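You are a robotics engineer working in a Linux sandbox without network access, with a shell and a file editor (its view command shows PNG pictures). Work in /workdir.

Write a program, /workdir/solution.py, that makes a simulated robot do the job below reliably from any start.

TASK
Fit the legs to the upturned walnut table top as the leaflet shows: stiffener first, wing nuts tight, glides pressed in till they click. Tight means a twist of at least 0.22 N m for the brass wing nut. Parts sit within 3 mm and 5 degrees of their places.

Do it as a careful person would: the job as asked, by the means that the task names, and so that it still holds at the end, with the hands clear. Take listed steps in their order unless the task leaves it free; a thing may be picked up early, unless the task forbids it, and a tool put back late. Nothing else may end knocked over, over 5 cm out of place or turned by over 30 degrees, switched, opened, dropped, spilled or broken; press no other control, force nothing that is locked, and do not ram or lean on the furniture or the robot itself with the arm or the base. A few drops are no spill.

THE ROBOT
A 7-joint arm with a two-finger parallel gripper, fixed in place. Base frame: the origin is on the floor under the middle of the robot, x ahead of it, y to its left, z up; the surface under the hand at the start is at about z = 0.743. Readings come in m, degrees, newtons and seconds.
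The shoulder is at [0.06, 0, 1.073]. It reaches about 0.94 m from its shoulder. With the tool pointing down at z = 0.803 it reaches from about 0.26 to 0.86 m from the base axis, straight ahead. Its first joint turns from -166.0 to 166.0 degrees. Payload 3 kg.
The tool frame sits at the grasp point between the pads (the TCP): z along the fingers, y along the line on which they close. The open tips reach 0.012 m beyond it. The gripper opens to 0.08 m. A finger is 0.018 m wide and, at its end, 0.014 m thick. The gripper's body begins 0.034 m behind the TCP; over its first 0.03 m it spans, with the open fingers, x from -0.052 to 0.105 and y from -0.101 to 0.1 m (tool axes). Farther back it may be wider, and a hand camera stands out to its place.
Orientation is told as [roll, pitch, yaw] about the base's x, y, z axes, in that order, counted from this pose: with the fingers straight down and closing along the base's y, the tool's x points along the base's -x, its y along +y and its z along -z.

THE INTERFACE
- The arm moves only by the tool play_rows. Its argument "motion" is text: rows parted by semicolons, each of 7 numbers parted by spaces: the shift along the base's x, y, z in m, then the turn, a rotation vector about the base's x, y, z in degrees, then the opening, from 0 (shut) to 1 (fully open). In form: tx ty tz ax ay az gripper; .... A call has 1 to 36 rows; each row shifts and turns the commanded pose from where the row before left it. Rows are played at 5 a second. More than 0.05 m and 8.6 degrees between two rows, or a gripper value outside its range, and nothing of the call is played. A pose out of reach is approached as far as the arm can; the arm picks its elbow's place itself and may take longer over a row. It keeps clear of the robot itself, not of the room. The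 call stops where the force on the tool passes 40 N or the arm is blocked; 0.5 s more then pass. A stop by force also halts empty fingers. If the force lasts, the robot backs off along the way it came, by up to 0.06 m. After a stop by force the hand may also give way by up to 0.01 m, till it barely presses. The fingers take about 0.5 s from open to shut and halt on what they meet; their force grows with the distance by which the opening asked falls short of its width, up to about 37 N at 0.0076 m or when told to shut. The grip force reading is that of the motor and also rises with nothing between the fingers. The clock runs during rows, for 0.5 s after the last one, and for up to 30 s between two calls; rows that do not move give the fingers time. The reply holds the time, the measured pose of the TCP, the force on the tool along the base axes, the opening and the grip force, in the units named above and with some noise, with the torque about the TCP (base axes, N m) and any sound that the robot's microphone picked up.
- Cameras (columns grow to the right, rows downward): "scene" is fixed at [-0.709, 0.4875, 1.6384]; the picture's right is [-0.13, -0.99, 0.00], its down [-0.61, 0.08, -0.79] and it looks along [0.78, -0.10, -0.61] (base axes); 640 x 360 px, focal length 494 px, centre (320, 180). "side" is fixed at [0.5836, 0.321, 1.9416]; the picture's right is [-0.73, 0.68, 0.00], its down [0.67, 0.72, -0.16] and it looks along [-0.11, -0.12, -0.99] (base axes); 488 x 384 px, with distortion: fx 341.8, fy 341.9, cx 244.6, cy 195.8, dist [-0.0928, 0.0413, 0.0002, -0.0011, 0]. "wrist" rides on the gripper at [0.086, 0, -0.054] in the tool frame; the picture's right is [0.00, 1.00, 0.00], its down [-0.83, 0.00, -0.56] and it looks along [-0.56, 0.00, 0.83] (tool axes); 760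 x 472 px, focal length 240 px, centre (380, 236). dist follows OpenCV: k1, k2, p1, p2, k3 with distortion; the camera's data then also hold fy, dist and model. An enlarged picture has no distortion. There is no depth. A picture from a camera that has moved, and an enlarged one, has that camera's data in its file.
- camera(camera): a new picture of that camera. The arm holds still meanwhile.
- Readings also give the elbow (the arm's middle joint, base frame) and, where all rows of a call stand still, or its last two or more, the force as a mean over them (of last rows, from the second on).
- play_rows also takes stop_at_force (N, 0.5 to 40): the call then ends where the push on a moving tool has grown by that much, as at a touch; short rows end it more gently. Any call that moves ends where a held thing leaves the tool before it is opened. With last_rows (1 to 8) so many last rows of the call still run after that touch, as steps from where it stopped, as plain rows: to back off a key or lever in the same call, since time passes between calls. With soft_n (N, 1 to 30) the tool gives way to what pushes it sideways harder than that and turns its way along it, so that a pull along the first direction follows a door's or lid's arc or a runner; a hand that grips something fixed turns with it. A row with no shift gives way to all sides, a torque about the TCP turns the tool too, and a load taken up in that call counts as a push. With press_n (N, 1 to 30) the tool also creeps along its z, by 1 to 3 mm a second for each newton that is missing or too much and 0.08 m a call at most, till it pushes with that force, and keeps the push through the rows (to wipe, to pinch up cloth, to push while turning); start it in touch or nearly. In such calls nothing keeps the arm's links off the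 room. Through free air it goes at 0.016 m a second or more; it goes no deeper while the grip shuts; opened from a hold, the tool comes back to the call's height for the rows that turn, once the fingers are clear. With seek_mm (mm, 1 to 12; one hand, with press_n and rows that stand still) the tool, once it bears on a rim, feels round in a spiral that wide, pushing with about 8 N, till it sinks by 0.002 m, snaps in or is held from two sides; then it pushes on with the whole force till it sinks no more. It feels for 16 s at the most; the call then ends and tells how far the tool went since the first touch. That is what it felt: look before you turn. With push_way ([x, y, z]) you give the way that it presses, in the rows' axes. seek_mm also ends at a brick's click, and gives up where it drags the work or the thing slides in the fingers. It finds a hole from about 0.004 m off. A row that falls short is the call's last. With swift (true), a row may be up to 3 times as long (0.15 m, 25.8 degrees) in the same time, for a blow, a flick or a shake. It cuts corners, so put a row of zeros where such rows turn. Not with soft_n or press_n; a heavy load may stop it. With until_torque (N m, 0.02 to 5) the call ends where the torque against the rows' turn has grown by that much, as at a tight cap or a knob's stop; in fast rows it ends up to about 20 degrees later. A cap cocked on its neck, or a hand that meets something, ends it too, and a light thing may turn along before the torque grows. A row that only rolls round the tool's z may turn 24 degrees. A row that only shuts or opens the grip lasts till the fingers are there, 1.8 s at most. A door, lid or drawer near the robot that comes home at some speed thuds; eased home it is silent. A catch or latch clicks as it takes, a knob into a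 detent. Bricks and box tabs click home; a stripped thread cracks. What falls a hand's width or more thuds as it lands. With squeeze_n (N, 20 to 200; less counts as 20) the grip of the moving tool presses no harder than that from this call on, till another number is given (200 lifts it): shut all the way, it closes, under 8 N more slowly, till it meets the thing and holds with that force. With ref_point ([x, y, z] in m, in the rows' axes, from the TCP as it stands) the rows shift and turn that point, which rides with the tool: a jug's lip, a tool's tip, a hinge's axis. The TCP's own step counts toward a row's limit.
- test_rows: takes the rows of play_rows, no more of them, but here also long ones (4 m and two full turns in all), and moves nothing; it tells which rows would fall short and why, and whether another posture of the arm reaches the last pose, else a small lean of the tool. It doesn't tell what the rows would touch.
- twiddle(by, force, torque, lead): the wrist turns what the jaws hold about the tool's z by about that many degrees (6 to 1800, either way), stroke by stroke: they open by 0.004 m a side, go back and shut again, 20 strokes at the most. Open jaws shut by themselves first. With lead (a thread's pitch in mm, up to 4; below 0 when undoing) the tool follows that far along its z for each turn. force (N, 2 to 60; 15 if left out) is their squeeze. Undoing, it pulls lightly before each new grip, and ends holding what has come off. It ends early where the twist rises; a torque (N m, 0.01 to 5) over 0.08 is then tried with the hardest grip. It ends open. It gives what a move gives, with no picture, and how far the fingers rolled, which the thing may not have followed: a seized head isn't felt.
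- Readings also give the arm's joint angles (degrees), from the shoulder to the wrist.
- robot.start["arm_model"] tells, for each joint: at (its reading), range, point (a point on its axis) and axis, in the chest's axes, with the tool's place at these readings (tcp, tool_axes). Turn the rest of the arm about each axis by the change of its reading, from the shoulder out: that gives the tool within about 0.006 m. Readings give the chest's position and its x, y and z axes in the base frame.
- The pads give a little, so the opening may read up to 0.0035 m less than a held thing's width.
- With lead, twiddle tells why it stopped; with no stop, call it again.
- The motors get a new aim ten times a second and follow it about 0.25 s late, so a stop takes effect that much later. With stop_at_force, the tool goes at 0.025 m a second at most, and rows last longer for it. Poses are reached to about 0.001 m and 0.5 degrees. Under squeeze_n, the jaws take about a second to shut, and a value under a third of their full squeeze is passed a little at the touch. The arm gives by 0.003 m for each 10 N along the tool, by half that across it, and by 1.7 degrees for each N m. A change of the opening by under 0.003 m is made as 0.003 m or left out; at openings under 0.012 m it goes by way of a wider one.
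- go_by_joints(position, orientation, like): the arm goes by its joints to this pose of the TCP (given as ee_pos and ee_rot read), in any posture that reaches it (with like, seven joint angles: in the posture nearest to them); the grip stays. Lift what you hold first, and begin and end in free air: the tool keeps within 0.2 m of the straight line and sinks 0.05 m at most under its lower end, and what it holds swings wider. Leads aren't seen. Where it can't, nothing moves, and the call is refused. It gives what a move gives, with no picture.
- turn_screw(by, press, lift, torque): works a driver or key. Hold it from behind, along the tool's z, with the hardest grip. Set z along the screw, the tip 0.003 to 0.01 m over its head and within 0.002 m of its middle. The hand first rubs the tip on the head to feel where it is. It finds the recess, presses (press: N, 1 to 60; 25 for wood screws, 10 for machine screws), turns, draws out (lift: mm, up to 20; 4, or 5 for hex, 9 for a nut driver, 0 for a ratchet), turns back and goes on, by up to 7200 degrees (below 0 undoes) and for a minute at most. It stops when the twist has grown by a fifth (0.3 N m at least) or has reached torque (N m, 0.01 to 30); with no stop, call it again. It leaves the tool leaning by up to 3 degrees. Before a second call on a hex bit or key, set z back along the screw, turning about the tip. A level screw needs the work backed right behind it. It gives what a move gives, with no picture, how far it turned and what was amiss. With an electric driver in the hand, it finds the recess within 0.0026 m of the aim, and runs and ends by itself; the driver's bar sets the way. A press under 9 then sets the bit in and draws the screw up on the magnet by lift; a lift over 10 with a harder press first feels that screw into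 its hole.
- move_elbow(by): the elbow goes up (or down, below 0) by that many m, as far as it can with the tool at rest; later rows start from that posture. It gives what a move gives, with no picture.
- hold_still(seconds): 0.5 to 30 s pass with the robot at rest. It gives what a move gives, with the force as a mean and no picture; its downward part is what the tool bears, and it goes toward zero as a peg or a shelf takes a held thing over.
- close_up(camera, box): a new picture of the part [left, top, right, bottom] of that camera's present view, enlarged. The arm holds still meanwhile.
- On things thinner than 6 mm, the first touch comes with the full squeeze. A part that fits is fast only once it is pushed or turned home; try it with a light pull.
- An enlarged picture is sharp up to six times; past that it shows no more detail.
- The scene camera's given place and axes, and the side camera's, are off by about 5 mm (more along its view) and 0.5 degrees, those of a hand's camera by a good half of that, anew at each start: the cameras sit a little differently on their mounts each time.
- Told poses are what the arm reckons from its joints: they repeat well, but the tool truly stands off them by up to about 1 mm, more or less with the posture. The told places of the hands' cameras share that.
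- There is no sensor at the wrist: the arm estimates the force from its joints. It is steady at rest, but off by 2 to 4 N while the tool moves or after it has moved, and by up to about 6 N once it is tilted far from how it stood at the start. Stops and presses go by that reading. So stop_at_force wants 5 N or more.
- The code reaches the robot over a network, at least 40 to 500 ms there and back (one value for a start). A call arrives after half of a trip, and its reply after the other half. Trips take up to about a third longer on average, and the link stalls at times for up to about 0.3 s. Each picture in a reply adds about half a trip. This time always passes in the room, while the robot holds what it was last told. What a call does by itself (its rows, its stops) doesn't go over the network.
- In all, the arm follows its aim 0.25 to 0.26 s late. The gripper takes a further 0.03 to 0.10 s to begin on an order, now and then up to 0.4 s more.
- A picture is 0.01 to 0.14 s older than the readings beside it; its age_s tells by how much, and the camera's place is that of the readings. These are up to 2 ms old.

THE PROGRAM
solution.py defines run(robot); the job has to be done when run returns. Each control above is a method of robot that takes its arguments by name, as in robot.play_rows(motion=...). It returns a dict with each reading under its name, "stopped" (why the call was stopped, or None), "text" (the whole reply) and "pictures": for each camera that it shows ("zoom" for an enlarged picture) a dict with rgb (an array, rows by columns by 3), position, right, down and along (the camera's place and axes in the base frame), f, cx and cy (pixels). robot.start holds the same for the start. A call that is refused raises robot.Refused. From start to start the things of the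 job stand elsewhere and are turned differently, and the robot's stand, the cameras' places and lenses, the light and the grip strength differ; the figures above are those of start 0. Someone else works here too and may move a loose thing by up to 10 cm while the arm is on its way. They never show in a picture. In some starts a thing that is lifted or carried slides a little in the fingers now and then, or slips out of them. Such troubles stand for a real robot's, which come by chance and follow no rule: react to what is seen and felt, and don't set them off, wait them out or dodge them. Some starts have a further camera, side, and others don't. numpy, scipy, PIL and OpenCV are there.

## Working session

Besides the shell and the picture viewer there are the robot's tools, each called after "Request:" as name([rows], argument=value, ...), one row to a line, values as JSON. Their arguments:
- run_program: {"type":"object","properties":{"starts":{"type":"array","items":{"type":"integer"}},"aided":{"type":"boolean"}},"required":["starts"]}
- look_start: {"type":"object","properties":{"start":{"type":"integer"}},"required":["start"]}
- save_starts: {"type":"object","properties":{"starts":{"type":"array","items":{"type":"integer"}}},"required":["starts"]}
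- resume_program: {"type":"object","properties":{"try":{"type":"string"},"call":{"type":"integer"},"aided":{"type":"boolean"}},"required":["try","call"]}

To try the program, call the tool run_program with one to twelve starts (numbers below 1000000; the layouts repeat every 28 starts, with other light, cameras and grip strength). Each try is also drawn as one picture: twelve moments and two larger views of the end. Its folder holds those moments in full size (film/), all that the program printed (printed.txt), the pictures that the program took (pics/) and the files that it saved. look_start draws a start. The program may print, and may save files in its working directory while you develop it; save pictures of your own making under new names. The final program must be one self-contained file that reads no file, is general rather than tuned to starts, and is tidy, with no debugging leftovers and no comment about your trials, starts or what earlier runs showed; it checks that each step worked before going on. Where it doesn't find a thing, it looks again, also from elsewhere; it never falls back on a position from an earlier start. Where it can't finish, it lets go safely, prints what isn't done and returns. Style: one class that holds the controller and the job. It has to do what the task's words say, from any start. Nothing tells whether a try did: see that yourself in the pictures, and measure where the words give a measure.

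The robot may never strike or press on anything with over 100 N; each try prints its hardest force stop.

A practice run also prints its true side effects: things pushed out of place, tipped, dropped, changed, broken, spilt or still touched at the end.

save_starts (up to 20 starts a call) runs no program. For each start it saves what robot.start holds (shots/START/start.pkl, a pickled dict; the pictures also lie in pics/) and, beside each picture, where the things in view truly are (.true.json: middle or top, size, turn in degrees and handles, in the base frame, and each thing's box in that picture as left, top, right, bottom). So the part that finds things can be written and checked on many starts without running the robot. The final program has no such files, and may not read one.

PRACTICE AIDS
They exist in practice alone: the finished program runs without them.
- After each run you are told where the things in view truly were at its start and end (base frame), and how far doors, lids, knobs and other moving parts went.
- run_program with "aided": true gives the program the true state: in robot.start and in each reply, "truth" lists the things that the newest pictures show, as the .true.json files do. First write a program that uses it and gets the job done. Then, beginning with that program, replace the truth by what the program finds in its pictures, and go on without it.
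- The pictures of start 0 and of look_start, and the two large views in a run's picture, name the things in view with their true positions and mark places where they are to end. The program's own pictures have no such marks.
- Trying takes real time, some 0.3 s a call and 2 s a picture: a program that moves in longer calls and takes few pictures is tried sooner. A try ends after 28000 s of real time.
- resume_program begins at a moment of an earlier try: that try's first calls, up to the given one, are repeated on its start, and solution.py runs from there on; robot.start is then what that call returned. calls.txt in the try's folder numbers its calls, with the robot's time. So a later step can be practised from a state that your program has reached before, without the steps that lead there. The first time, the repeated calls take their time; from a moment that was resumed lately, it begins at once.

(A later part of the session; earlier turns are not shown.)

```bash
cd /workdir && wc -l src/*.py && cat src/job.py | sed -n 1,420p
```

```text
   220 src/find.py
   200 src/geo.py
     9 src/head.py
   884 src/job.py
   121 src/parts.py
   475 src/plan.py
    92 src/vis.py
  2001 total
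# ---------------------------------------------------------------- the controller and the job

MOUNT = pose((0.0861, 0, -0.0543), turn(Y, -34.216) @ turn(Z, 90))
PLAIN_LENS = Record(f=240.0, centre=np.array([380.0, 236.0]))
TOUCH, NUDGE, PRESSES, TWIST, STROKE_OPENING = 8, 12, (26, 34), 0.42, 0.052

# Where the hand stands to look over the bench: x and y in the bench's axes, and its yaw off their y.
STATIONS = [(0.0, -0.16, 0), (0.36, -0.16, 0), (-0.36, -0.16, 0)]
MORE_STATIONS = [(-0.2, -0.06, 40), (-0.45, -0.03, -40), (-0.2, -0.18, -70), (0.2, -0.18, 70), (0.45, -0.03, 40),
                 (0.2, -0.06, -40), (0.0, -0.03, 130)]

# What is enlarged to line a part up with its seat.
LANDMARKS = {**{kind: [CORNERS[kind]] for kind in SMALL},
             "stiffener": [corners_of((side * 0.06, -0.045, 0), (side * 0.155, 0.045, 0.02)) for side in (-1, 1)],
             "frame": [CORNERS["frame"], *(corners_of((-0.025, side * 0.02, 0), (0.025, side * 0.06, 0.02))
                                           for side in (-1, 1))]}

# How a part may have slid (m), swung, sagged and spun (degrees) between the fingers.
SLIPS = {"stiffener": ((0,), range(-20, 21), (0,), (0,)),
         "frame": ((0, 0.014, 0.028), range(-78, 79, 3), range(-8, 9, 2), (0,)),
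         **{kind: ((0,), range(-45, 46, 3), (0,), range(-18, 19, 9) if kind == "nut" else (0,)) for kind in SMALL}}


class Setback(Exception):
    """A step did not work out and has to be tried again."""


class TableFitter:
    def __init__(self, robot):
        self.robot, self.reading = robot, robot.start
        self.aim, self.opening, self.mount = self.hand, self.width, MOUNT
        self.things, self.seats, self.shunned, self.last_seen = [], seats_in_order(), [], {}
        self.walnut, self.plane, self.outline = None, None, np.zeros((0, 2))
        self.cargo, self.held, self.held_width = None, None, 0.0

    # ------------------------------------------------------------ what is known

    @property
    def hand(self):
        attitude = Rotation.from_euler("xyz", self.reading["ee_rot"], degrees=True).as_matrix()
        return pose(self.reading["ee_pos"], attitude @ FINGERS_DOWN)

    @property
    def width(self):
        return self.reading["gripper_width"]

    @property
    def top(self):
        return self.things[0].place

    @property
    def bench(self):
        return self.top[2, 3] - TOP_HEIGHT

    def all_of(self, *kinds):
        return [thing for thing in self.things if thing.kind in kinds]

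    def loose(self, *kinds):
        taken = [self.cargo, *(seat.part for seat in self.seats)]
        return [thing for thing in self.all_of(*kinds) if not any(thing is other for other in taken)]

    def missing(self, *kinds):
        return sum(COUNTS.get(kind, 1) - len(self.all_of(kind)) for kind in kinds)

    def note(self, kind, place):
        self.things.append(Record(kind=kind, place=place, origins=[]))

    def forget(self, thing):
        """Give up a thing's pose; from now on things of its kind may lie anyhow."""
        self.things = [other for other in self.things if other is not thing]
        self.last_seen[thing.kind] = middle_of(thing)

    def lies_on_top(self, thing):
        return thing is not self.cargo and np.all(np.abs(apply(inverse(self.top), middle_of(thing))[:2]) < (0.2, 0.145))

    def shift_top(self, place):
        """Take note that the top has moved to this place, with all that lies on it."""
        change = place @ inverse(self.top)
        for thing in list(filter(self.lies_on_top, self.things)):
            thing.place = change @ thing.place

    def host_of(self, seat):
        return seat.host.part if seat.host else self.things[0]

    def place_of(self, seat):
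        return self.host_of(seat).place @ seat.place

    def lies_in(self, thing, seat):
        sideways, upward = misfit(thing.kind, thing.place, self.place_of(seat))
        return sideways < 0.006 and -0.003 < upward < ENTRIES[seat.kind].rest + 0.0025

    def chart(self, without=None, ends=True, more=()):
        """The heights of all that stands on the bench; past the bench's ends there may be walls."""
        standing = [thing for thing in (*self.things, *more) if thing is not self.cargo and thing is not without]
        clouds = [apply(thing.place, SKINS[thing.kind]) for thing in standing]
        if ends and len(self.outline):
            clouds.append(apply(self.plane, [(x, y, 0.6) for y in np.arange(-0.3, 0.45, CELL) for x in
                                             (self.outline[:, 0].min() - 0.045, self.outline[:, 0].max() + 0.045)]))
        return chart_of(clouds, self.bench, self.shunned)

    # ------------------------------------------------------------ moving

    def rows_through(self, way):
        rows, aim = [], self.aim
        for target in way:
            change = change_between(aim, target)
            change = np.r_[change[:3].round(4), change[3:].round(1)]
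            aim = nudged(aim, change)
            rows.append(" ".join(f"{value:.4f}" for value in (*change, min(1.0, self.opening / OPEN))))
        return "; ".join(rows), aim

    def play(self, way, **options):
        """Take the hand through these poses; tells why it was stopped, if it was."""
        for first in range(0, len(way), 36):
            motion, self.aim = self.rows_through(way[first:first + 36])
            self.reading = self.robot.play_rows(motion=motion, **options)
            stopped, gap = self.reading["stopped"], change_between(self.aim, self.hand)
            if not stopped and (np.linalg.norm(gap[:3]) > 0.008 or np.linalg.norm(gap[3:]) > 5):
                stopped = "the arm has fallen short"
            if stopped or "press_n" in options:
                self.aim = self.hand
            if self.cargo:
                self.cargo.place = self.hand @ self.held
                if self.width < 0.001 or "left the tool" in (stopped or ""):
                    self.forget(self.cargo)
                    self.cargo = None
                    raise Setback("the part has slipped out of the fingers")
            if stopped:
                return stopped
        return None

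    def follow(self, way, **options):
        """Take the hand through poses that should be free; a stop that wasn't asked for is a setback."""
        stopped = self.play(way, **options)
        if stopped and "asked" not in stopped:
            self.shunned.append(way[-1])
            raise Setback(stopped)

    def move(self, target, step=0.02, **options):
        return self.play(way_between(self.aim, target, step) + [target], **options)

    def rise(self, height, step=0.01):
        return self.move(shifted(self.aim, height * Z), step)

    def lower(self, target, step=0.002):
        """Go down to the target gently, ending at a touch; tells how far above it the hand has stayed."""
        self.move(target, step, stop_at_force=TOUCH)
        return self.hand[2, 3] - target[2, 3]

    def grip(self, opening):
        self.opening = opening
        self.play([self.aim] * 2)

    def resync(self):
        """In free air, take a lasting gap between the commanded and the measured pose into account."""
        gap = change_between(self.aim, self.hand)
        gap[:3] *= np.abs(gap[:3]) > 0.00055
        gap[3:] *= np.abs(gap[3:]) > 0.4
        self.aim = nudged(self.aim, gap)
        return gap.any()

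    def settle(self, target):
        """Come down on a pose in free air, more exactly than a plain move does."""
        for _ in range(4):
            self.follow(way_between(self.aim, shifted(target, 0.004 * Z), 0.01) + [target] * 3)
            if not self.resync():
                break

    def travel(self, target, onward=None):
        """Go over everything on the bench to the target, if the arm reaches it and onward; parts are carried low."""
        chart = self.chart(ends=False)
        skin = finger_skin(max(self.width, self.opening))
        if self.cargo:
            part = apply(self.held, SKINS[self.cargo.kind][::5])
            skin = np.vstack([skin, part + 0.08 * np.linalg.norm(part[:, :2], axis=1)[:, None] * Z])
        hands = [self.aim, *map(clear_of_shoulder, way_between(self.aim, target, 0.012, 4.0)), target]
        needed, steps = [lifted_clear(chart, hand, skin)[2, 3] for hand in hands], np.arange(len(hands))
        slope = 0.009 if self.cargo else 0.0
        heights = (needed - slope * np.maximum(0, np.abs(steps[:, None] - steps) - 2)).max(axis=1)
        up, *across, over = (shifted(hand, (height - hand[2, 3]) * Z) for hand, height in zip(hands, heights))
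        way = [up, up, *across[1:-1:2], over, over, over, target, target, target]
        self.check_reach([up, *across[5::8], over, target] + [onward] * (onward is not None))
        self.follow([hand for start, end in zip([self.aim, *way], way) for hand in way_between(start, end, 0.035)])
        self.resync()

    def stand_at(self, hand):
        """Open the fingers and go to look from this pose, or from as much higher as there is room."""
        self.opening = OPEN
        self.travel(lifted_clear(self.chart(), clear_of_shoulder(hand), finger_skin(OPEN)))

    def stand_over(self, kind, place):
        """Go to where a part at this pose is seen best."""
        self.stand_at(best_press(self.chart(), place[:3, 3] + 0.08 * Z) if kind in SMALL else side_on(place))

    def station(self, x, y, yaw):
        return hand_at(apply(self.plane, (x, y, 0.29)), heading(self.plane[:3, 1]) + yaw)

    def unwind(self):
        """Bring the elbow back over the arm, high above the bench, if it has drifted sideways."""
        if abs(self.reading["joint angles"][2]) < 28:
            return
        way = heading(self.top[:3, 3] - SHOULDER)
        spot = SHOULDER + 0.56 * toward(way)
        try:
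            self.travel(hand_at(spot, way))
        except Setback:
            self.rise(spot[2] - self.aim[2, 3], 0.02)
        with suppress(self.robot.Refused):
            self.reading = self.robot.go_by_joints(position=spot.tolist(), orientation=[0, 0, way],
                                                   like=[way, 0, 0, 116, 0, 62, 0])
            self.aim = self.hand

    def check_reach(self, way):
        if "fall short" in self.robot.test_rows(motion=self.rows_through(way)[0])["text"]:
            self.shunned.append(way[-1])
            raise Setback("the arm doesn't reach there")

    # ------------------------------------------------------------ looking

    def wrist_view(self, picture):
        view = view_of(picture)
        view.hand, view.camera = self.hand, self.hand @ self.mount
        view.blinds = placed(inverse(self.mount), hand_solids(self.width))
        return view

    def look(self, points=None):
        """A picture from the wrist camera, enlarged round these points if there are any."""
        if points is None:
            return self.wrist_view(self.robot.camera(camera="wrist")["pictures"]["wrist"])
        size = 2 * PLAIN_LENS.centre
        spots = np.clip(pixels_of(PLAIN_LENS, apply(inverse(self.hand @ self.mount), points)), 0, size)
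        half = np.clip((np.ptp(spots, axis=0) / size).max() * 0.6 + 0.015, 1 / 12, 0.5) * size
        middle = np.clip((spots.min(axis=0) + spots.max(axis=0)) / 2, half, size - half)
        frame = np.r_[middle - half, middle + half].round().astype(int).tolist()
        return self.wrist_view(self.robot.close_up(camera="wrist", box=frame)["pictures"]["zoom"])

    def masked(self, view, without=None, *kinds):
        """The view together with the known things, of these kinds if any are named, that may hide something in it."""
        solids = [solid for thing in (self.all_of(*kinds) if kinds else self.things) if thing is not without
                  for solid in placed(inverse(view.camera) @ thing.place, SHAPES[thing.kind].solids)]
        return Record(**{**vars(view), "blinds": view.blinds + solids})

    def best_of(self, view, fits):
        """Of several fits, the one that agrees best with the view's edges and colours; None if none does well."""
        for fit in fits:
            fit.merit = fit.support * (fit.support > 0.5)
            if fit.kind in COUNTS:
                match = colour_match(view, fit.kind, fit.place, self.walnut)
                sound = (match.shown > 0.12 and fit.support > 0.58 and match.overlap + 2 * fit.support > 1.65
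                         and (fit.kind in SMALL or match.overlap > 0.25))
                fit.merit = sound * (fit.support + match.overlap / 2)
        return max((fit for fit in fits if fit.merit), key=lambda fit: fit.merit, default=None)

    def locate(self, kind, views, groups, reach, step):
        """The pose of the top, the holder or the leaflet near a guess from one of the groups, or None."""
        fit = self.best_of(views[0], [fit for guesses in groups for fit in
                                      fits_of(views, kind, guesses, reach, step, (step, step, 0.001, 0, 0, 4), 2)])
        return fit and fit.place

    def resting_guesses(self, kind, attitudes, view, blob):
        """The ways in which a part may lie on the surfaces that the line of sight to a blob meets."""
        eye, spot = view.camera[:3, 3], blob[:3, 3]
        beds = {round(self.bench + height, 4) for height in (0, RIDGE_HEIGHT * (kind == "washer"))}
        for thing in self.all_of("top", "holder", "frame") if kind in SMALL else self.all_of("top"):
            beds |= {round(solid.corners[:, 2].max() + 0.001 * (thing.kind == "top"), 4)
                     for solid in placed(thing.place, SHAPES[thing.kind].solids)
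                     if solid.bears and hidden(eye + 1.3 * (spot - eye)[None], eye, [solid], -0.008)[0]}
        guesses = []
        for bed, (rotation, period) in product(beds, attitudes):
            height = apply(resting(kind, rotation, spot, bed), CENTRES[kind])[2]
            centre = eye + (spot - eye) * (height - eye[2]) / (spot[2] - eye[2])
            yaws = range(0, period, 12) if kind in SMALL else heading(blob[:3, 0]) + np.arange(-4.5, 5, 1.5)
            lengthwise = blob[:3, int(kind == "frame")]
            guesses += [resting(kind, turn(Z, yaw) @ rotation, centre + shift * lengthwise, bed)
                        for yaw in yaws for shift in ((0,) if kind in SMALL else (-0.05, 0, 0.05))]
        return guesses

    def askew_fits(self, kind, plain, blob, hints, without):
        """Fits of a part that may have fallen over, or onto the edge of something."""
        view, small = self.masked(plain, without), kind in SMALL
        if kind in ASKEW:
            guesses = self.resting_guesses(kind, ASKEW[kind], view, blob)
        else:
            guesses = hints[:1] or fallen_frames(self.masked(plain, without, kind, "leaflet"), self.chart(ends=False),
                                                 self.plane, self.outline, self.walnut, blob[:3, 3])
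        reach, step = (0.012, 0.001) if small else (0.028 if kind in ASKEW else 0.006, 0.002)
        fits = fits_of([view], kind, guesses, reach, step, (2 * step, 2 * step, 2 * step, 5, 5, 6), 8)
        matches = [colour_match(view, kind, fit.place, self.walnut) for fit in fits]
        return [fit for fit, match in zip(fits, matches) if match.overlap > 0.5
                and (small or match.shown > 0.5 and fit.support > 0.66) and not buried(view, fit)]

    def identify(self, kinds, blob, hints=(), without=None):
        """Enlarge a spot and find which of these kinds of part lies there, and how; None if none does."""
        small, fallen = kinds[0] in SMALL, [kind for kind in kinds if kind in self.last_seen]
        spot = blob[:3, 3] + corners_of((-0.024,) * 3, (0.024,) * 3) if small else apply(blob, CORNERS[kinds[0]])
        plain = self.look(None if "frame" in fallen and not hints else spot)
        view = self.masked(plain, without)
        reach, step, slack = (0.012, 0.001, (0.0007, 1.5, 1.5, 6)) if small else (0.028, 0.002, (0.0003, 0.2, 0.2, 3))
        fits = [fit for kind in kinds for fit in
                fits_of([view], kind, self.resting_guesses(kind, RESTS[kind], view, blob), reach, step,
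                        (step, step, *slack), 6) if not buried(view, fit)]
        if "stiffener" in kinds:
            hints = [*hints, *poses_in("stiffener", self.place_of(self.seats[0]))]
        if hints:
            fits += fits_of([view], kinds[0], hints, 0.004, 0.0007, (step, step, *slack), 3)
        for kind in fallen:
            if max((fit.support for fit in fits), default=0) < 0.8:
                fits += self.askew_fits(kind, plain, blob, hints, without)
        others = [middle_of(thing) for thing in self.all_of(*kinds) if thing is not without]
        return self.best_of(view, [fit for fit in fits if all(np.linalg.norm(middle_of(fit) - other) > 0.012
                                                              for other in others)])

    def refind(self, thing, seat=None):
        """Measure anew how a thing lies, maybe in a seat at this pose; forgets it if it is no longer there."""
        blob = pose(middle_of(thing), thing.place[:3, :3]) if thing.kind in SMALL else shifted(thing.place, 0.005 * Z)
        hints = [thing.place, *(() if seat is None else poses_in(thing.kind, seat))]
        fit = self.identify([thing.kind], blob, hints, thing)
        if fit:
            thing.place = fit.place
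        else:
            self.forget(thing)
        return bool(fit)

    def scan(self, view):
        """Check the loose parts nearby against a picture, and look in it for those that are missing."""
        for thing in self.loose(*COUNTS):
            match = colour_match(self.masked(view, thing), thing.kind, thing.place, self.walnut)
            nearby = np.linalg.norm(middle_of(thing) - view.camera[:3, 3]) < 0.42
            if nearby and match.shown > 0.6 and match.overlap < (0.35 if thing.kind == "glide" else 0.45):
                self.refind(thing)
        if self.missing("leaflet"):
            self.find_leaflet([view])
        for kinds in (["frame"], ["stiffener"], ["nut"], ["washer", "glide"]):
            for sought in filter(self.missing, kinds):
                blobs = blobs_of(sought, self.masked(view), self.plane, self.outline, self.walnut,
                                 self.last_seen.get(sought))
                for blob in blobs[:self.missing(*kinds) + 1 + (sought in self.last_seen)]:
                    fit = self.missing(sought) and self.identify(kinds, blob)
                    if fit and self.missing(fit.kind):
                        self.note(fit.kind, fit.place)
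        self.find_holder()

    def find_leaflet(self, views):
        views = [self.masked(view) for view in views]
        groups = [[self.top @ level((x, 0.24, -TOP_HEIGHT), yaw) for yaw in range(-30, 31, 2)]
                  for x in (-0.2, -0.1, 0, 0.1, 0.2)]
        place = self.locate("leaflet", views, groups, 0.07, 0.005)
        if place is not None and colour_match(views[0], "leaflet", place, self.walnut).overlap > 0.5:
            self.note("leaflet", place)

    def find_holder(self):
        """The holder has the bench's colour, so it is sought under the washers that lie on its ridge."""
        washers = np.array([thing.place[:3, 3] for thing in self.loose("washer")
                            if abs(thing.place[2, 3] - self.bench - RIDGE_HEIGHT) < 0.003]).reshape(-1, 3)
        for holder in self.all_of("holder"):
            if np.any(np.abs(apply(inverse(holder.place), washers)[:, :2] - (0.028, 0)) > (0.012, 0.125)):
                self.forget(holder)
        if not self.missing("holder") or not len(washers):
            return
        middle = washers.mean(axis=0)
        yaws = range(0, 360, 3)
        if len(washers) > 1:
            yaws = heading(washers[-1] - washers[0]) + np.array([-91, -90, -89, 89, 90, 91])
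        guesses = [level((*middle[:2], self.bench), yaw) @ pose((-0.028, y, 0))
                   for yaw in yaws for y in np.arange(-0.09, 0.1, 0.03)]
        view = self.look(np.vstack([apply(guess, CORNERS["holder"]) for guess in guesses]))
        place = self.locate("holder", [self.masked(view)], [guesses], 0.006, 0.0015)
        if place is not None:
            self.note("holder", place)

    def survey(self, *kinds):
        """Look over the bench from one station after another till nothing of these kinds is missing."""
        stations = sorted(STATIONS, key=lambda spot: np.linalg.norm((self.station(*spot) - self.aim)[:3, 3]))
        for x, y, yaw in stations + MORE_STATIONS:
            if not self.missing(*kinds):
                break
            try:
                self.stand_at(self.station(x, y, yaw))
            except Setback:
                continue
            view = self.look()
            if not yaw:
                corners = np.vstack([self.outline, bench_outline(self.masked(view), self.plane, self.walnut)])
                self.outline = corners[ConvexHull(corners).vertices] if len(corners) > 2 else corners
            self.scan(view)

    def find_top(self, guesses):
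        """Look down on each guess in turn, and then all round, till the top is in view."""
        around = [pose(SHOULDER + 0.55 * toward(yaw)) for yaw in (0, 45, 90, -45, -90)]
        self.rise(max(0.0, BENCH + 0.36 - self.aim[2, 3]), 0.025)
        for guess in guesses + around:
            way = (guess[:3, 3] - SHOULDER) * (1, 1, 0)
            spot = SHOULDER + unit(way) * np.clip(np.linalg.norm(way) - 0.1, 0.38, 0.6)
            self.move(hand_at((*spot[:2], BENCH + 0.36), heading(way)), 0.035)
            self.play([self.aim])
            view = self.look()
            rough = top_guesses([view])[0]
            place = self.locate("top", [view], [[spun(rough, yaw) for yaw in range(-15, 16, 2)]], 0.06, 0.004)
            if place is not None:
                colours, shown = floor_plan(view, place, (0.19, 0.13), 0.004)
                self.walnut = np.median(colours[shown], axis=0)
                return spun(place, 180 * (place[:3, 1] @ way < 0)), view
        raise Setback("the table top is nowhere to be seen")

    def moved_to(self, thing, view):
        """The pose of the top or the leaflet as a view shows it, or the known one if it doesn't."""
        view = self.masked(view, thing)
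        near = fit_pose([view], thing.kind, thing.place, (0.001, 0.001, 0, 0, 0, 0.3), (3, 2, 2))
        far = fits_of([view], thing.kind, [spun(thing.place, yaw) for yaw in range(-30, 31, 2)], 0.1, 0.004,
                      (0.004, 0.004, 0, 0, 0, 2), 2)
        near.support += 0.05
        return (self.best_of(view, [near, *far]) or thing).place

    def check_top(self):
        """Look whether the top and the leaflet are still where they were."""
        self.stand_at(self.station(*STATIONS[0]))
        view = self.look()
        for leaflet in self.all_of("leaflet"):
            leaflet.place = self.moved_to(leaflet, view)
        place = self.moved_to(self.things[0], view)
```

```bash
cd /workdir && sed -n 420,884p src/job.py
```

```text
        place = self.moved_to(self.things[0], view)
        if np.abs(apply(place, STUDS) - apply(self.top, STUDS)).max() > 0.003:
            self.shift_top(place)
            for thing in filter(self.lies_on_top, self.loose(*SMALL)):
                self.forget(thing)

    def inspect(self, seat):
        """Look whether a part that is missing lies in this seat."""
        place = self.place_of(seat)
        self.stand_over(seat.kind, place)
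        self.note(seat.kind, place)
        self.refind(self.things[-1], place)

    def feel_top(self):
        """Touch the top with the fingertips to learn its height."""
        spot = apply(self.top, (0, -0.06, TIP + 0.010))
        self.opening = 0.02
        self.travel(hand_at(spot, heading(spot - SHOULDER)))
        if self.lower(shifted(self.aim, -0.024 * Z), 0.0004) < 0.003:
            raise Setback("the fingers haven't met the table top")
        self.top[2, 3] = self.hand[2, 3] - TIP
        self.opening = OPEN

    def calibrate(self):
        """Find how the wrist camera sits on the hand, and the top exactly, from views all round the studs."""
        views = []
        for x, yaws in ((-0.145, (-60, 30, 120)), (0.145, (120, 30, -60))):
            spot = apply(self.top, (x, 0, 0))
            for yaw in yaws:
                self.travel(hand_at(spot + (0.125 if yaw == 30 else 0.155) * Z, heading(spot - SHOULDER) + yaw))
                views.append(self.look(spot + corners_of((-0.05, -0.05, 0), (0.05, 0.05, STUD_HEIGHT))))
                if yaw == 30:
                    views.append(self.look())

        def staged(change, view):
            camera = view.hand @ self.mount @ nudged(np.eye(4), change[6:])
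            return SHAPES["top"], inverse(camera) @ nudged(self.top, change[:6])

        slack = (0.003, 0.003, 0, 0.1, 0.1, 1, 0.003, 0.003, 0.004, 0.4, 0.4, 0.4)
        change, support = fit_edges(views, staged, slack, (30, 30, 20, 20, 12, 8, 8, 5, 3, 2, 2))
        self.mount = self.mount @ nudged(np.eye(4), change[6:])
        self.things[0].place = nudged(self.top, change[:6])
        return support > 0.7 and views[2::4]

    def get_bearings(self):
        pictures = self.robot.start["pictures"]
        place, view = self.find_top(top_guesses([view_of(pictures["scene"]), self.wrist_view(pictures["wrist"])]))
        self.things = []
        self.note("top", place)
        self.feel_top()
        views = self.calibrate() or self.calibrate()
        if not views:
            raise Setback("the wrist camera's pictures don't agree with the table top")
        self.plane = self.top @ pose((0, 0.08, 0.01 - TOP_HEIGHT))
        self.find_leaflet([Record(**{**vars(each), "camera": each.hand @ self.mount}) for each in (view, *views)])
        self.survey(*COUNTS, "leaflet", "holder")

    def check_cargo(self, views):
        """Measure how the held part sits between the fingers; tells whether it could be made out."""
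        thing, pivot = self.cargo, self.hand @ pose(rotation=turn(X, 90))
        views = [self.masked(view, thing) for view in views]
        bar = thing.kind == "stiffener"
        slack = (0.001 * (not bar), 0.001, 0.0003, 1.5, 1.5, 3)
        fits = [fit_pose(views, thing.kind, thing.place, (0, 0, 0.0003, 0, 1.5, 0) if bar else slack,
                         (20, 12, 8, 5, 3, 2), pivot)]
        fits[0].support += 0.1
        if fits[0].support < 0.93:
            guesses = [self.hand @ pose(slide * Z, turn(Y, swing) @ turn(X, sag)) @ spun(self.held, spin)
                       for slide, swing, sag, spin in product(*SLIPS[thing.kind])]
            fits += fits_of(views, thing.kind, guesses, 0.0084, 0.0007, slack, 6, pivot)
        fit = self.best_of(views[0], fits)
        if fit:
            thing.place, self.held = fit.place, inverse(self.hand) @ fit.place
        return bool(fit)

    def close_looks(self, *places):
        """Enlarged pictures of the held part and of the poses that it is to take."""
        return [self.look(np.vstack([apply(place, points) for place in (self.cargo.place, *places)]))
                for points in LANDMARKS[self.cargo.kind]]

    # ------------------------------------------------------------ handling

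    def free_drops(self, thing):
        return drops_onto(thing, self.top, self.chart(thing), self.seats[0].done)

    def grip_for(self, thing, seat, near=None):
        """The best grip to bring a thing to that seat or, without one, to a free spot on the top; or None."""
        drops = drops_into(thing.kind, self.place_of(seat)) if seat else self.free_drops(thing)
        near, pull = (self.aim, 0.003) if near is None else (near, 0.1)
        return best_grip(thing, self.chart(), self.chart(thing), drops, near, pull)

    def drop_for(self, drops, former=None):
        """The best way to let go of the held part, keeping to a former one while that still serves."""
        chart = self.chart()
        drop = (former and best_drop(chart, self.held, self.held_width, [former])
                or best_drop(chart, self.held, self.held_width, drops(self.held)))
        if not drop:
            raise Setback("there is no room to let go of the part as it is held")
        return drop

    def approach(self, thing, seat, grip):
        """Come over a thing, looking twice on the way, and tell the grip for it as it lies now."""
        missing = self.missing(*COUNTS)
        for attempt in range(4):
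            if thing.kind == "stiffener":
                self.stand_over(thing.kind, thing.place)
            else:
                self.opening = grip.opening if attempt else OPEN
                height = 0.04 if attempt else max(0.06, self.bench + 0.15 - grip.hand[2, 3])
                self.travel(shifted(grip.hand, height * Z), grip.hand)
            if attempt:
                self.refind(thing)
            else:
                self.scan(self.look())
            if not any(thing is other for other in self.things):
                self.shunned.append(grip.hand)
                raise Setback("the part is no longer where it was")
            if self.missing(*COUNTS) > missing:
                raise Setback("another part is no longer where it was")
            former, grip = grip, self.grip_for(thing, seat, grip.hand)
            if not grip:
                raise Setback("the part can't be taken as it lies")
            if attempt and alike(former.hand, grip.hand):
                return grip
        raise Setback("the pictures disagree on how the part lies")

    def take(self, thing, seat, grip):
        grip = self.approach(thing, seat, grip)
        self.opening = grip.opening
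        self.travel(shifted(grip.hand, 0.035 * Z), grip.hand)
        self.settle(shifted(grip.hand, 0.03 * Z))
        blocked = self.lower(shifted(grip.hand, 0.004 * Z), 0.004) > 0.003
        blocked = blocked or self.lower(shifted(grip.hand, -grip.deeper * Z), 0.001) > 0.002 + grip.deeper
        if not blocked:
            self.grip(grip.pinch.width + 0.004)
            self.grip(0.0)
        if blocked or not -0.005 < self.width - grip.pinch.width < 0.002:
            self.shunned.append(grip.hand)
            self.grip(grip.opening)
            raise Setback("the fingers haven't got hold of the part")
        closing = self.hand[:3, 1]
        aside = (self.hand[:3, 3] - apply(thing.place, grip.pinch.point)) @ closing
        self.cargo, self.held_width = thing, grip.pinch.width
        thing.origins.append(thing.place)
        self.held = inverse(self.hand) @ shifted(grip.part, aside * closing)
        self.rise(0.02, 0.005)

    def release(self):
        """Open the fingers just enough, draw them off and tell what they held."""
        thing, self.cargo = self.cargo, None
        self.grip(self.held_width + 0.007)
        self.rise(0.03, 0.006)
        self.opening = OPEN
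        self.rise(0.03)
        if thing.kind in ("stiffener", "glide"):
            self.stand_over(thing.kind, thing.place)
        return thing

    def set_down(self):
        """Put the held part on a free spot of the top or, failing that, back where it lay."""
        def drops(held):
            return [*free(held), Record(place=self.cargo.origins[-1], least=0.0005, most=0.014, cost=45.0)]

        free = self.free_drops(self.cargo)
        if self.cargo.kind == "frame" and tilt_of(self.cargo.place) > 45:
            self.rise(0.07)
            self.check_cargo(self.close_looks())
        drop = self.drop_for(drops)
        self.travel(shifted(drop.place, 0.035 * Z) @ inverse(self.held), drop.place @ inverse(self.held))
        if self.check_cargo(self.close_looks()):
            drop = self.drop_for(drops, drop)
            self.travel(shifted(drop.place, (drop.height + 0.012) * Z) @ inverse(self.held))
        self.lower(shifted(drop.place, drop.height * Z) @ inverse(self.held), 0.0015)
        self.shunned.append(self.aim)
        if not self.refind(self.release()):
            raise Setback("the part hasn't stayed where it was set down")

    def slide_for(self, thing, planner):
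        """The planner's best way to slide a part to a freer place, but not towards the bench's edge; or None."""
        def inland(shift):
            spot = apply(inverse(self.plane), middle_of(thing) + shift)[:2]
            return cv2.pointPolygonTest(np.float32(self.outline), spot.tolist(), True)

        if thing.kind in SMALL:
            ways = product((0.04, 0.1), heading(self.top[:3, 0]) + np.arange(0, 360, 15))
        else:
            ways = product((0.04, 0.08, 0.13, 0.2), heading(thing.place[:3, 0]) + np.arange(0, 360, 90))
        others, shifts = self.chart(thing), [length * toward(yaw) for length, yaw in ways]
        shifts = [shift for shift in shifts if inland(shift) > min(0.04, inland(0) - 0.003)]
        return planner(thing, self.chart(), others, slides(thing, others, shifts))

    def easing_for(self, thing):
        """How a part can be made easier to take without lifting it; or None."""
        if thing.kind == "stiffener" and tilt_of(thing.place) < 1.5 and not self.lies_on_top(thing):
            return self.slide_for(thing, best_drag)
        return best_tipping(thing, self.chart(thing))

    def push(self, thing, way):
        """Push or drag a part that can't be taken as it lies; it has to be found anew afterwards."""
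        self.opening = way.opening
        self.travel(shifted(way.start, 0.03 * Z), way.start)
        self.shunned.append(way.start)
        if self.lower(way.start) < 0.004:
            self.grip(way.squeezed)
            self.move(way.end, 0.002, stop_at_force=NUDGE)
            self.grip(way.opening)
            self.move(shifted(self.aim, 0.2 * (way.start - self.aim)[:3, 3] * bool(way.squeezed)))
        self.forget(thing)
        raise Setback(f"a {thing.kind} had to be pushed")

    def sighted(self, host, views, least):
        """A fit of the top or a frame close to its known pose, if the views give it that much support."""
        views = sorted((self.masked(view, host) for view in views),
                       key=lambda view: -in_sight(SHAPES[host.kind], inverse(view.camera) @ host.place, view).sum())
        slack = (0.0007, 0.0007, 0.0002, 0, 0, 0.1)
        near = fit_pose(views, host.kind, host.place, slack, (10, 7, 5, 3, 2))
        near.support += 0.06
        far = fits_of(views, host.kind, [host.place], 0.006, 0.0005, slack, 1)
        fit = max([near, *far], key=lambda fit: fit.support)
        return fit if fit.support > least else None

    def line_up(self, seat):
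        """Hold the part over its seat and measure both in the same pictures; tells the drop."""
        drops, host, drop = drops_into(seat.kind, self.place_of(seat)), self.host_of(seat), None
        for _ in range(4):
            drop = self.drop_for(drops, drop)
            hand = drop.place @ inverse(self.held)
            self.travel(hovering(self.chart(), seat.kind, hand), shifted(hand, drop.height * Z))
            views = self.close_looks(drop.place)
            if not self.check_cargo(views):
                raise Setback("the held part can't be made out")
            if seat.kind == "frame" and inverse(self.held)[2, 3] > LEG_HEIGHT - 0.014:
                raise Setback("the frame is sliding out of the fingers")
            drop = self.drop_for(drops, drop)
            change = change_between(hand, drop.place @ inverse(self.held))
            if np.linalg.norm(change[:3]) < 0.006 and np.linalg.norm(change[3:]) < 5:
                break
        fit = self.sighted(host, views, 0.45) or self.sighted(host, [self.look()], 0.3)
        if not fit:
            raise Setback("the seat isn't to be seen under the part")
        drop.place = fit.place @ inverse(host.place) @ drop.place
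        shift = (fit.place - host.place)[:3, 3] * (1, 1, 0)
        if seat.host:
            host.place = shifted(host.place, shift)
        elif np.linalg.norm(shift) > 0.0025:
            self.shift_top(shifted(self.top, shift))
        return drop

    def insert(self, seat):
        """Lower the held part into its seat, and let go once it is seen to have entered."""
        way = ENTRIES[seat.kind]
        for aside in (0 * X, 0 * X, *(0.001 * toward(yaw) for yaw in (0, 120, 240))):
            drop = self.line_up(seat)
            hand = shifted(drop.place, aside) @ inverse(self.held)
            self.settle(shifted(hand, (way.entry + 0.004) * Z))
            height = drop.height + self.lower(shifted(hand, drop.height * Z), 0.0015)
            if seat.kind in SMALL and height > way.entry - 0.0025:
                self.play([self.aim] * 2, press_n=TOUCH, seek_mm=3, push_way=[0, 0, -1])
            self.check_cargo(self.close_looks())
            sideways, upward = misfit(seat.kind, self.cargo.place, drop.place)
            if sideways < 0.003 and upward < min(drop.height + 0.004, way.entry - 0.0008):
                break
            self.rise(0.015, 0.005)
        else:
            raise Setback("the part doesn't go into its seat")
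        yaw = heading(self.top[:3, :3].T @ self.cargo.place[:3, 0])
        rested = drop.place @ level((0, 0, way.rest), yaw - heading(self.top[:3, :3].T @ drop.place[:3, 0]))
        thing = self.release()
        thing.place = rested
        if not (self.refind(thing, drop.place) and self.lies_in(thing, seat)):
            raise Setback("the part isn't in its seat")

    # ------------------------------------------------------------ fastening

    def check_seated(self, seat):
        """Back off, look at the part in this seat and tell how far it still stands above its place."""
        thing, home = seat.part, self.place_of(seat)
        self.rise(0.025)
        self.opening = OPEN
        self.rise(0.03)
        if not (self.refind(thing, pose((*thing.place[:2, 3], home[2, 3]))) and self.lies_in(thing, seat)):
            seat.part = None
            raise Setback(f"the {seat.kind} is no longer in its seat")
        return thing.place[2, 3] - home[2, 3]

    def spin(self, nut, orbit):
        """Run a wing nut down its stud by pushing its wings round with one finger; tells whether it resisted."""
        first = np.argmin([abs(wrap(point.bearing - heading(nut.place[:3, 1]), 180)) for point in orbit])
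        hands = [point.hand for point in orbit[first:] + orbit[:first]]
        self.opening = OPEN
        self.travel(shifted(hands[0], 0.025 * Z), hands[0])
        self.lower(hands[0], 0.004)
        return bool(self.play((hands[1:] + hands[:1]) * 7, stop_at_force=NUDGE))

    def swing(self, nut, lean, first, last, **options):
        """Turn the hand round a nut from one yaw to another."""
        yaws = np.linspace(first, last, int(abs(last - first) / 7.5) + 2)
        way = [turning_hand(nut.place[:3, 3], yaw, lean) for yaw in yaws]
        self.follow(way_between(self.aim, way[0]) + way[1:] + way[-1:], **options)

    def twist(self):
        """The torque with which the shut fingers turn the nut clockwise."""
        return self.reading["torque"][2]

    def wrench(self, nut, lane, start):
        """Turn a gripped wing nut along a lane; tells whether it resisted with the full twist."""
        twists = [self.twist()]
        if twists[0] < TWIST:
            self.swing(nut, lane.lean, start, lane.last, until_torque=0.3)
            twists = [self.twist()]
        yaw = start + wrap(heading(-self.aim[:3, 0]) - start + 170) - 170
        while twists[-1] < TWIST + 0.15 and (len(twists) < 2 or np.mean(twists[-2:]) < TWIST):
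            if yaw < lane.last - 3:
                return False
            step = 2 if twists[-1] > 0.15 else 3
            self.swing(nut, lane.lean, yaw, yaw - step)
            twists, yaw = twists + [self.twist()], yaw - step
        return True

    def stroke(self, nut):
        """Grip a wing nut, turn it as far as the hand has room and let go; tells whether it is tight."""
        lanes = lanes_at(self.chart(nut), nut.place[:3, 3])
        if not lanes:
            self.shunned.clear()
            raise Setback("the hand has no room to turn the wing nut")
        lane, start = best_stroke(lanes, heading(nut.place[:3, 0]))
        hand = turning_hand(nut.place[:3, 3], start, lane.lean)
        self.opening = STROKE_OPENING
        self.travel(shifted(hand, 0.025 * Z), hand)
        self.settle(hand)
        self.grip(0.0)
        try:
            return self.width > 0.01 and self.wrench(nut, lane, start)
        finally:
            self.grip(STROKE_OPENING)

    def tighten(self, seat):
        """Turn a wing nut till it sits on its washer and resists with the full twist."""
        nut, resisted = seat.part, False
        gap = nut.place[2, 3] - self.place_of(seat)[2, 3]
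        for _ in range(20):
            self.unwind()
            orbit = gap > 0.0022 and not resisted and best_orbit(self.chart(nut), nut.place[:3, 3] - gap * Z)
            resisted, tight = (self.spin(nut, orbit), False) if orbit else (False, self.stroke(nut))
            gap = self.check_seated(seat)
            if tight and gap < 0.003:
                return
        raise Setback("the wing nut doesn't get tight")

    def press(self, seat):
        """Press a glide home with the shut fingers."""
        hand = best_press(self.chart(seat.part), apply(seat.part.place, (0, 0, 0.021)))
        self.opening = 0.0
        self.travel(shifted(hand, 0.012 * Z), shifted(hand, -0.003 * Z))
        for force in PRESSES:
            self.move(shifted(hand, 0.002 * Z), 0.004)
            self.move(shifted(hand, -0.022 * Z), 0.001, stop_at_force=force)
            clicked = "snap" in str(self.reading.get("heard"))
            if clicked:
                break
        if self.check_seated(seat) > 0.0017 and not clicked:
            raise Setback("the glide hasn't clicked home")

    # ------------------------------------------------------------ the job

    def in_the_way(self, seat):
        """The loose parts that lie on a seat."""
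        skin = apply(self.place_of(seat), SKINS[seat.kind])
        return [thing for thing in self.loose(*COUNTS)
                if depth_in(chart_of([apply(thing.place, SKINS[thing.kind])], self.bench, []), skin, NEAR) > 0.001]

    def shut_in(self, seat):
        """The small parts that could no longer be taken once the frames are on, if this seat is a frame's."""
        frames = [Record(kind="frame", place=self.place_of(other)) for other in self.seats if other.kind == "frame"]
        return [thing for thing in self.loose(*SMALL) if seat.kind == "frame"
                and distance_to(Record(kind="frame", place=self.place_of(seat)), thing.place[:3, 3]) < 0.3
                and not grips_on(thing, self.chart(more=frames), self.chart(thing, more=frames))]

    def fetch(self, seat):
        """Bring a part into this seat or, while that can't be done, move whatever helps towards it."""
        blockers, spot = self.in_the_way(seat), self.place_of(seat)[:3, 3]
        wanted = blockers or sorted(self.loose(seat.kind), key=lambda part: distance_to(part, spot))
        fitting = [thing for thing in wanted if thing.kind == seat.kind and len(blockers) < 2
                   and (thing.kind != "frame" or tilt_of(thing.place) < 25)]
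        awkward = [thing for thing in wanted if blockers or len(thing.origins) < 2 or tilt_of(thing.place) > 5]
        gaps = [(min(distance_to(thing, point) for point in (spot, *map(middle_of, wanted))), thing)
                for thing in self.loose(*COUNTS) if thing.kind != seat.kind and len(thing.origins) < 2]
        neighbours = [thing for gap, thing in sorted(gaps, key=lambda entry: entry[0]) if gap < 0.1]
        for things, goal in ((self.shut_in(seat), None), (fitting, seat), (awkward, None), (neighbours, None)):
            for thing in things:
                way = things is awkward and self.easing_for(thing)
                if way:
                    return self.push(thing, way)
                grip = self.grip_for(thing, goal)
                if grip:
                    self.take(thing, goal, grip)
                    return self.insert(seat) if goal else self.set_down()
        for thing in wanted:
            way = thing.kind != "frame" and self.slide_for(thing, best_sweep)
            if way:
                return self.push(thing, way)
        for thing in wanted:
            self.forget(thing)
        raise Setback(f"the hand can't get at the {wanted[0].kind}")

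    def advance(self, seat):
        """Do the next thing that a seat needs."""
        self.unwind()
        if not seat.part:
            seat.part = next((thing for thing in self.loose(seat.kind) if self.lies_in(thing, seat)), None)
        if seat.part:
            if seat.kind == "frame":
                seat.part.place = spun(seat.part.place, 180 * (seat.part.place[:3, 0] @ self.top[:3, 0] < 0))
            elif seat.kind == "nut":
                self.tighten(seat)
            elif seat.kind == "glide":
                self.press(seat)
            seat.done = True
        elif not self.loose(seat.kind):
            raise Setback(f"no {seat.kind} is to be seen")
        else:
            self.fetch(seat)

    def recover(self):
        """After a setback: put down what is held, get clear, and look for what is missing."""
        if self.cargo:
            self.unwind()
            self.set_down()
        self.rise(max(0.02, self.bench + 0.12 - self.aim[2, 3]))
        self.grip(OPEN)
        self.scan(self.look())
        self.unwind()
        self.check_top()
        seat = next(seat for seat in self.seats if not seat.done)
        if self.missing(seat.kind) and not seat.part:
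            self.inspect(seat)
        self.survey(*COUNTS)

    def persist(self, step, finished):
        """Repeat a step, recovering from its setbacks, till it is finished; tells whether it got there."""
        troubled, setbacks = False, []
        for _ in range(24):
            try:
                if troubled and self.outline.size:
                    self.recover()
                troubled = False
                step()
            except (Setback, self.robot.Refused) as setback:
                print("Setback:", setback)
                troubled, setbacks = True, setbacks + [str(setback)]
            if finished() or len(setbacks) > 5 and len(set(setbacks[-6:])) == 1:
                break
        return bool(finished())

    def work(self):
        ready = self.persist(self.get_bearings, lambda: self.outline.size)
        for seat in self.seats:
            ready = ready and self.persist(lambda: self.advance(seat), lambda: seat.done)
        with suppress(Setback):
            if self.cargo:
                self.lower(shifted(self.aim, (self.bench - self.aim[2, 3]) * Z))
                self.release()
        self.rise(max(0.0, BENCH + 0.28 - self.aim[2, 3]))
        undone = [seat.kind for seat in self.seats if not seat.done]
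        print("Not done: " + ", ".join(undone) if undone else "The legs are fitted.")
```

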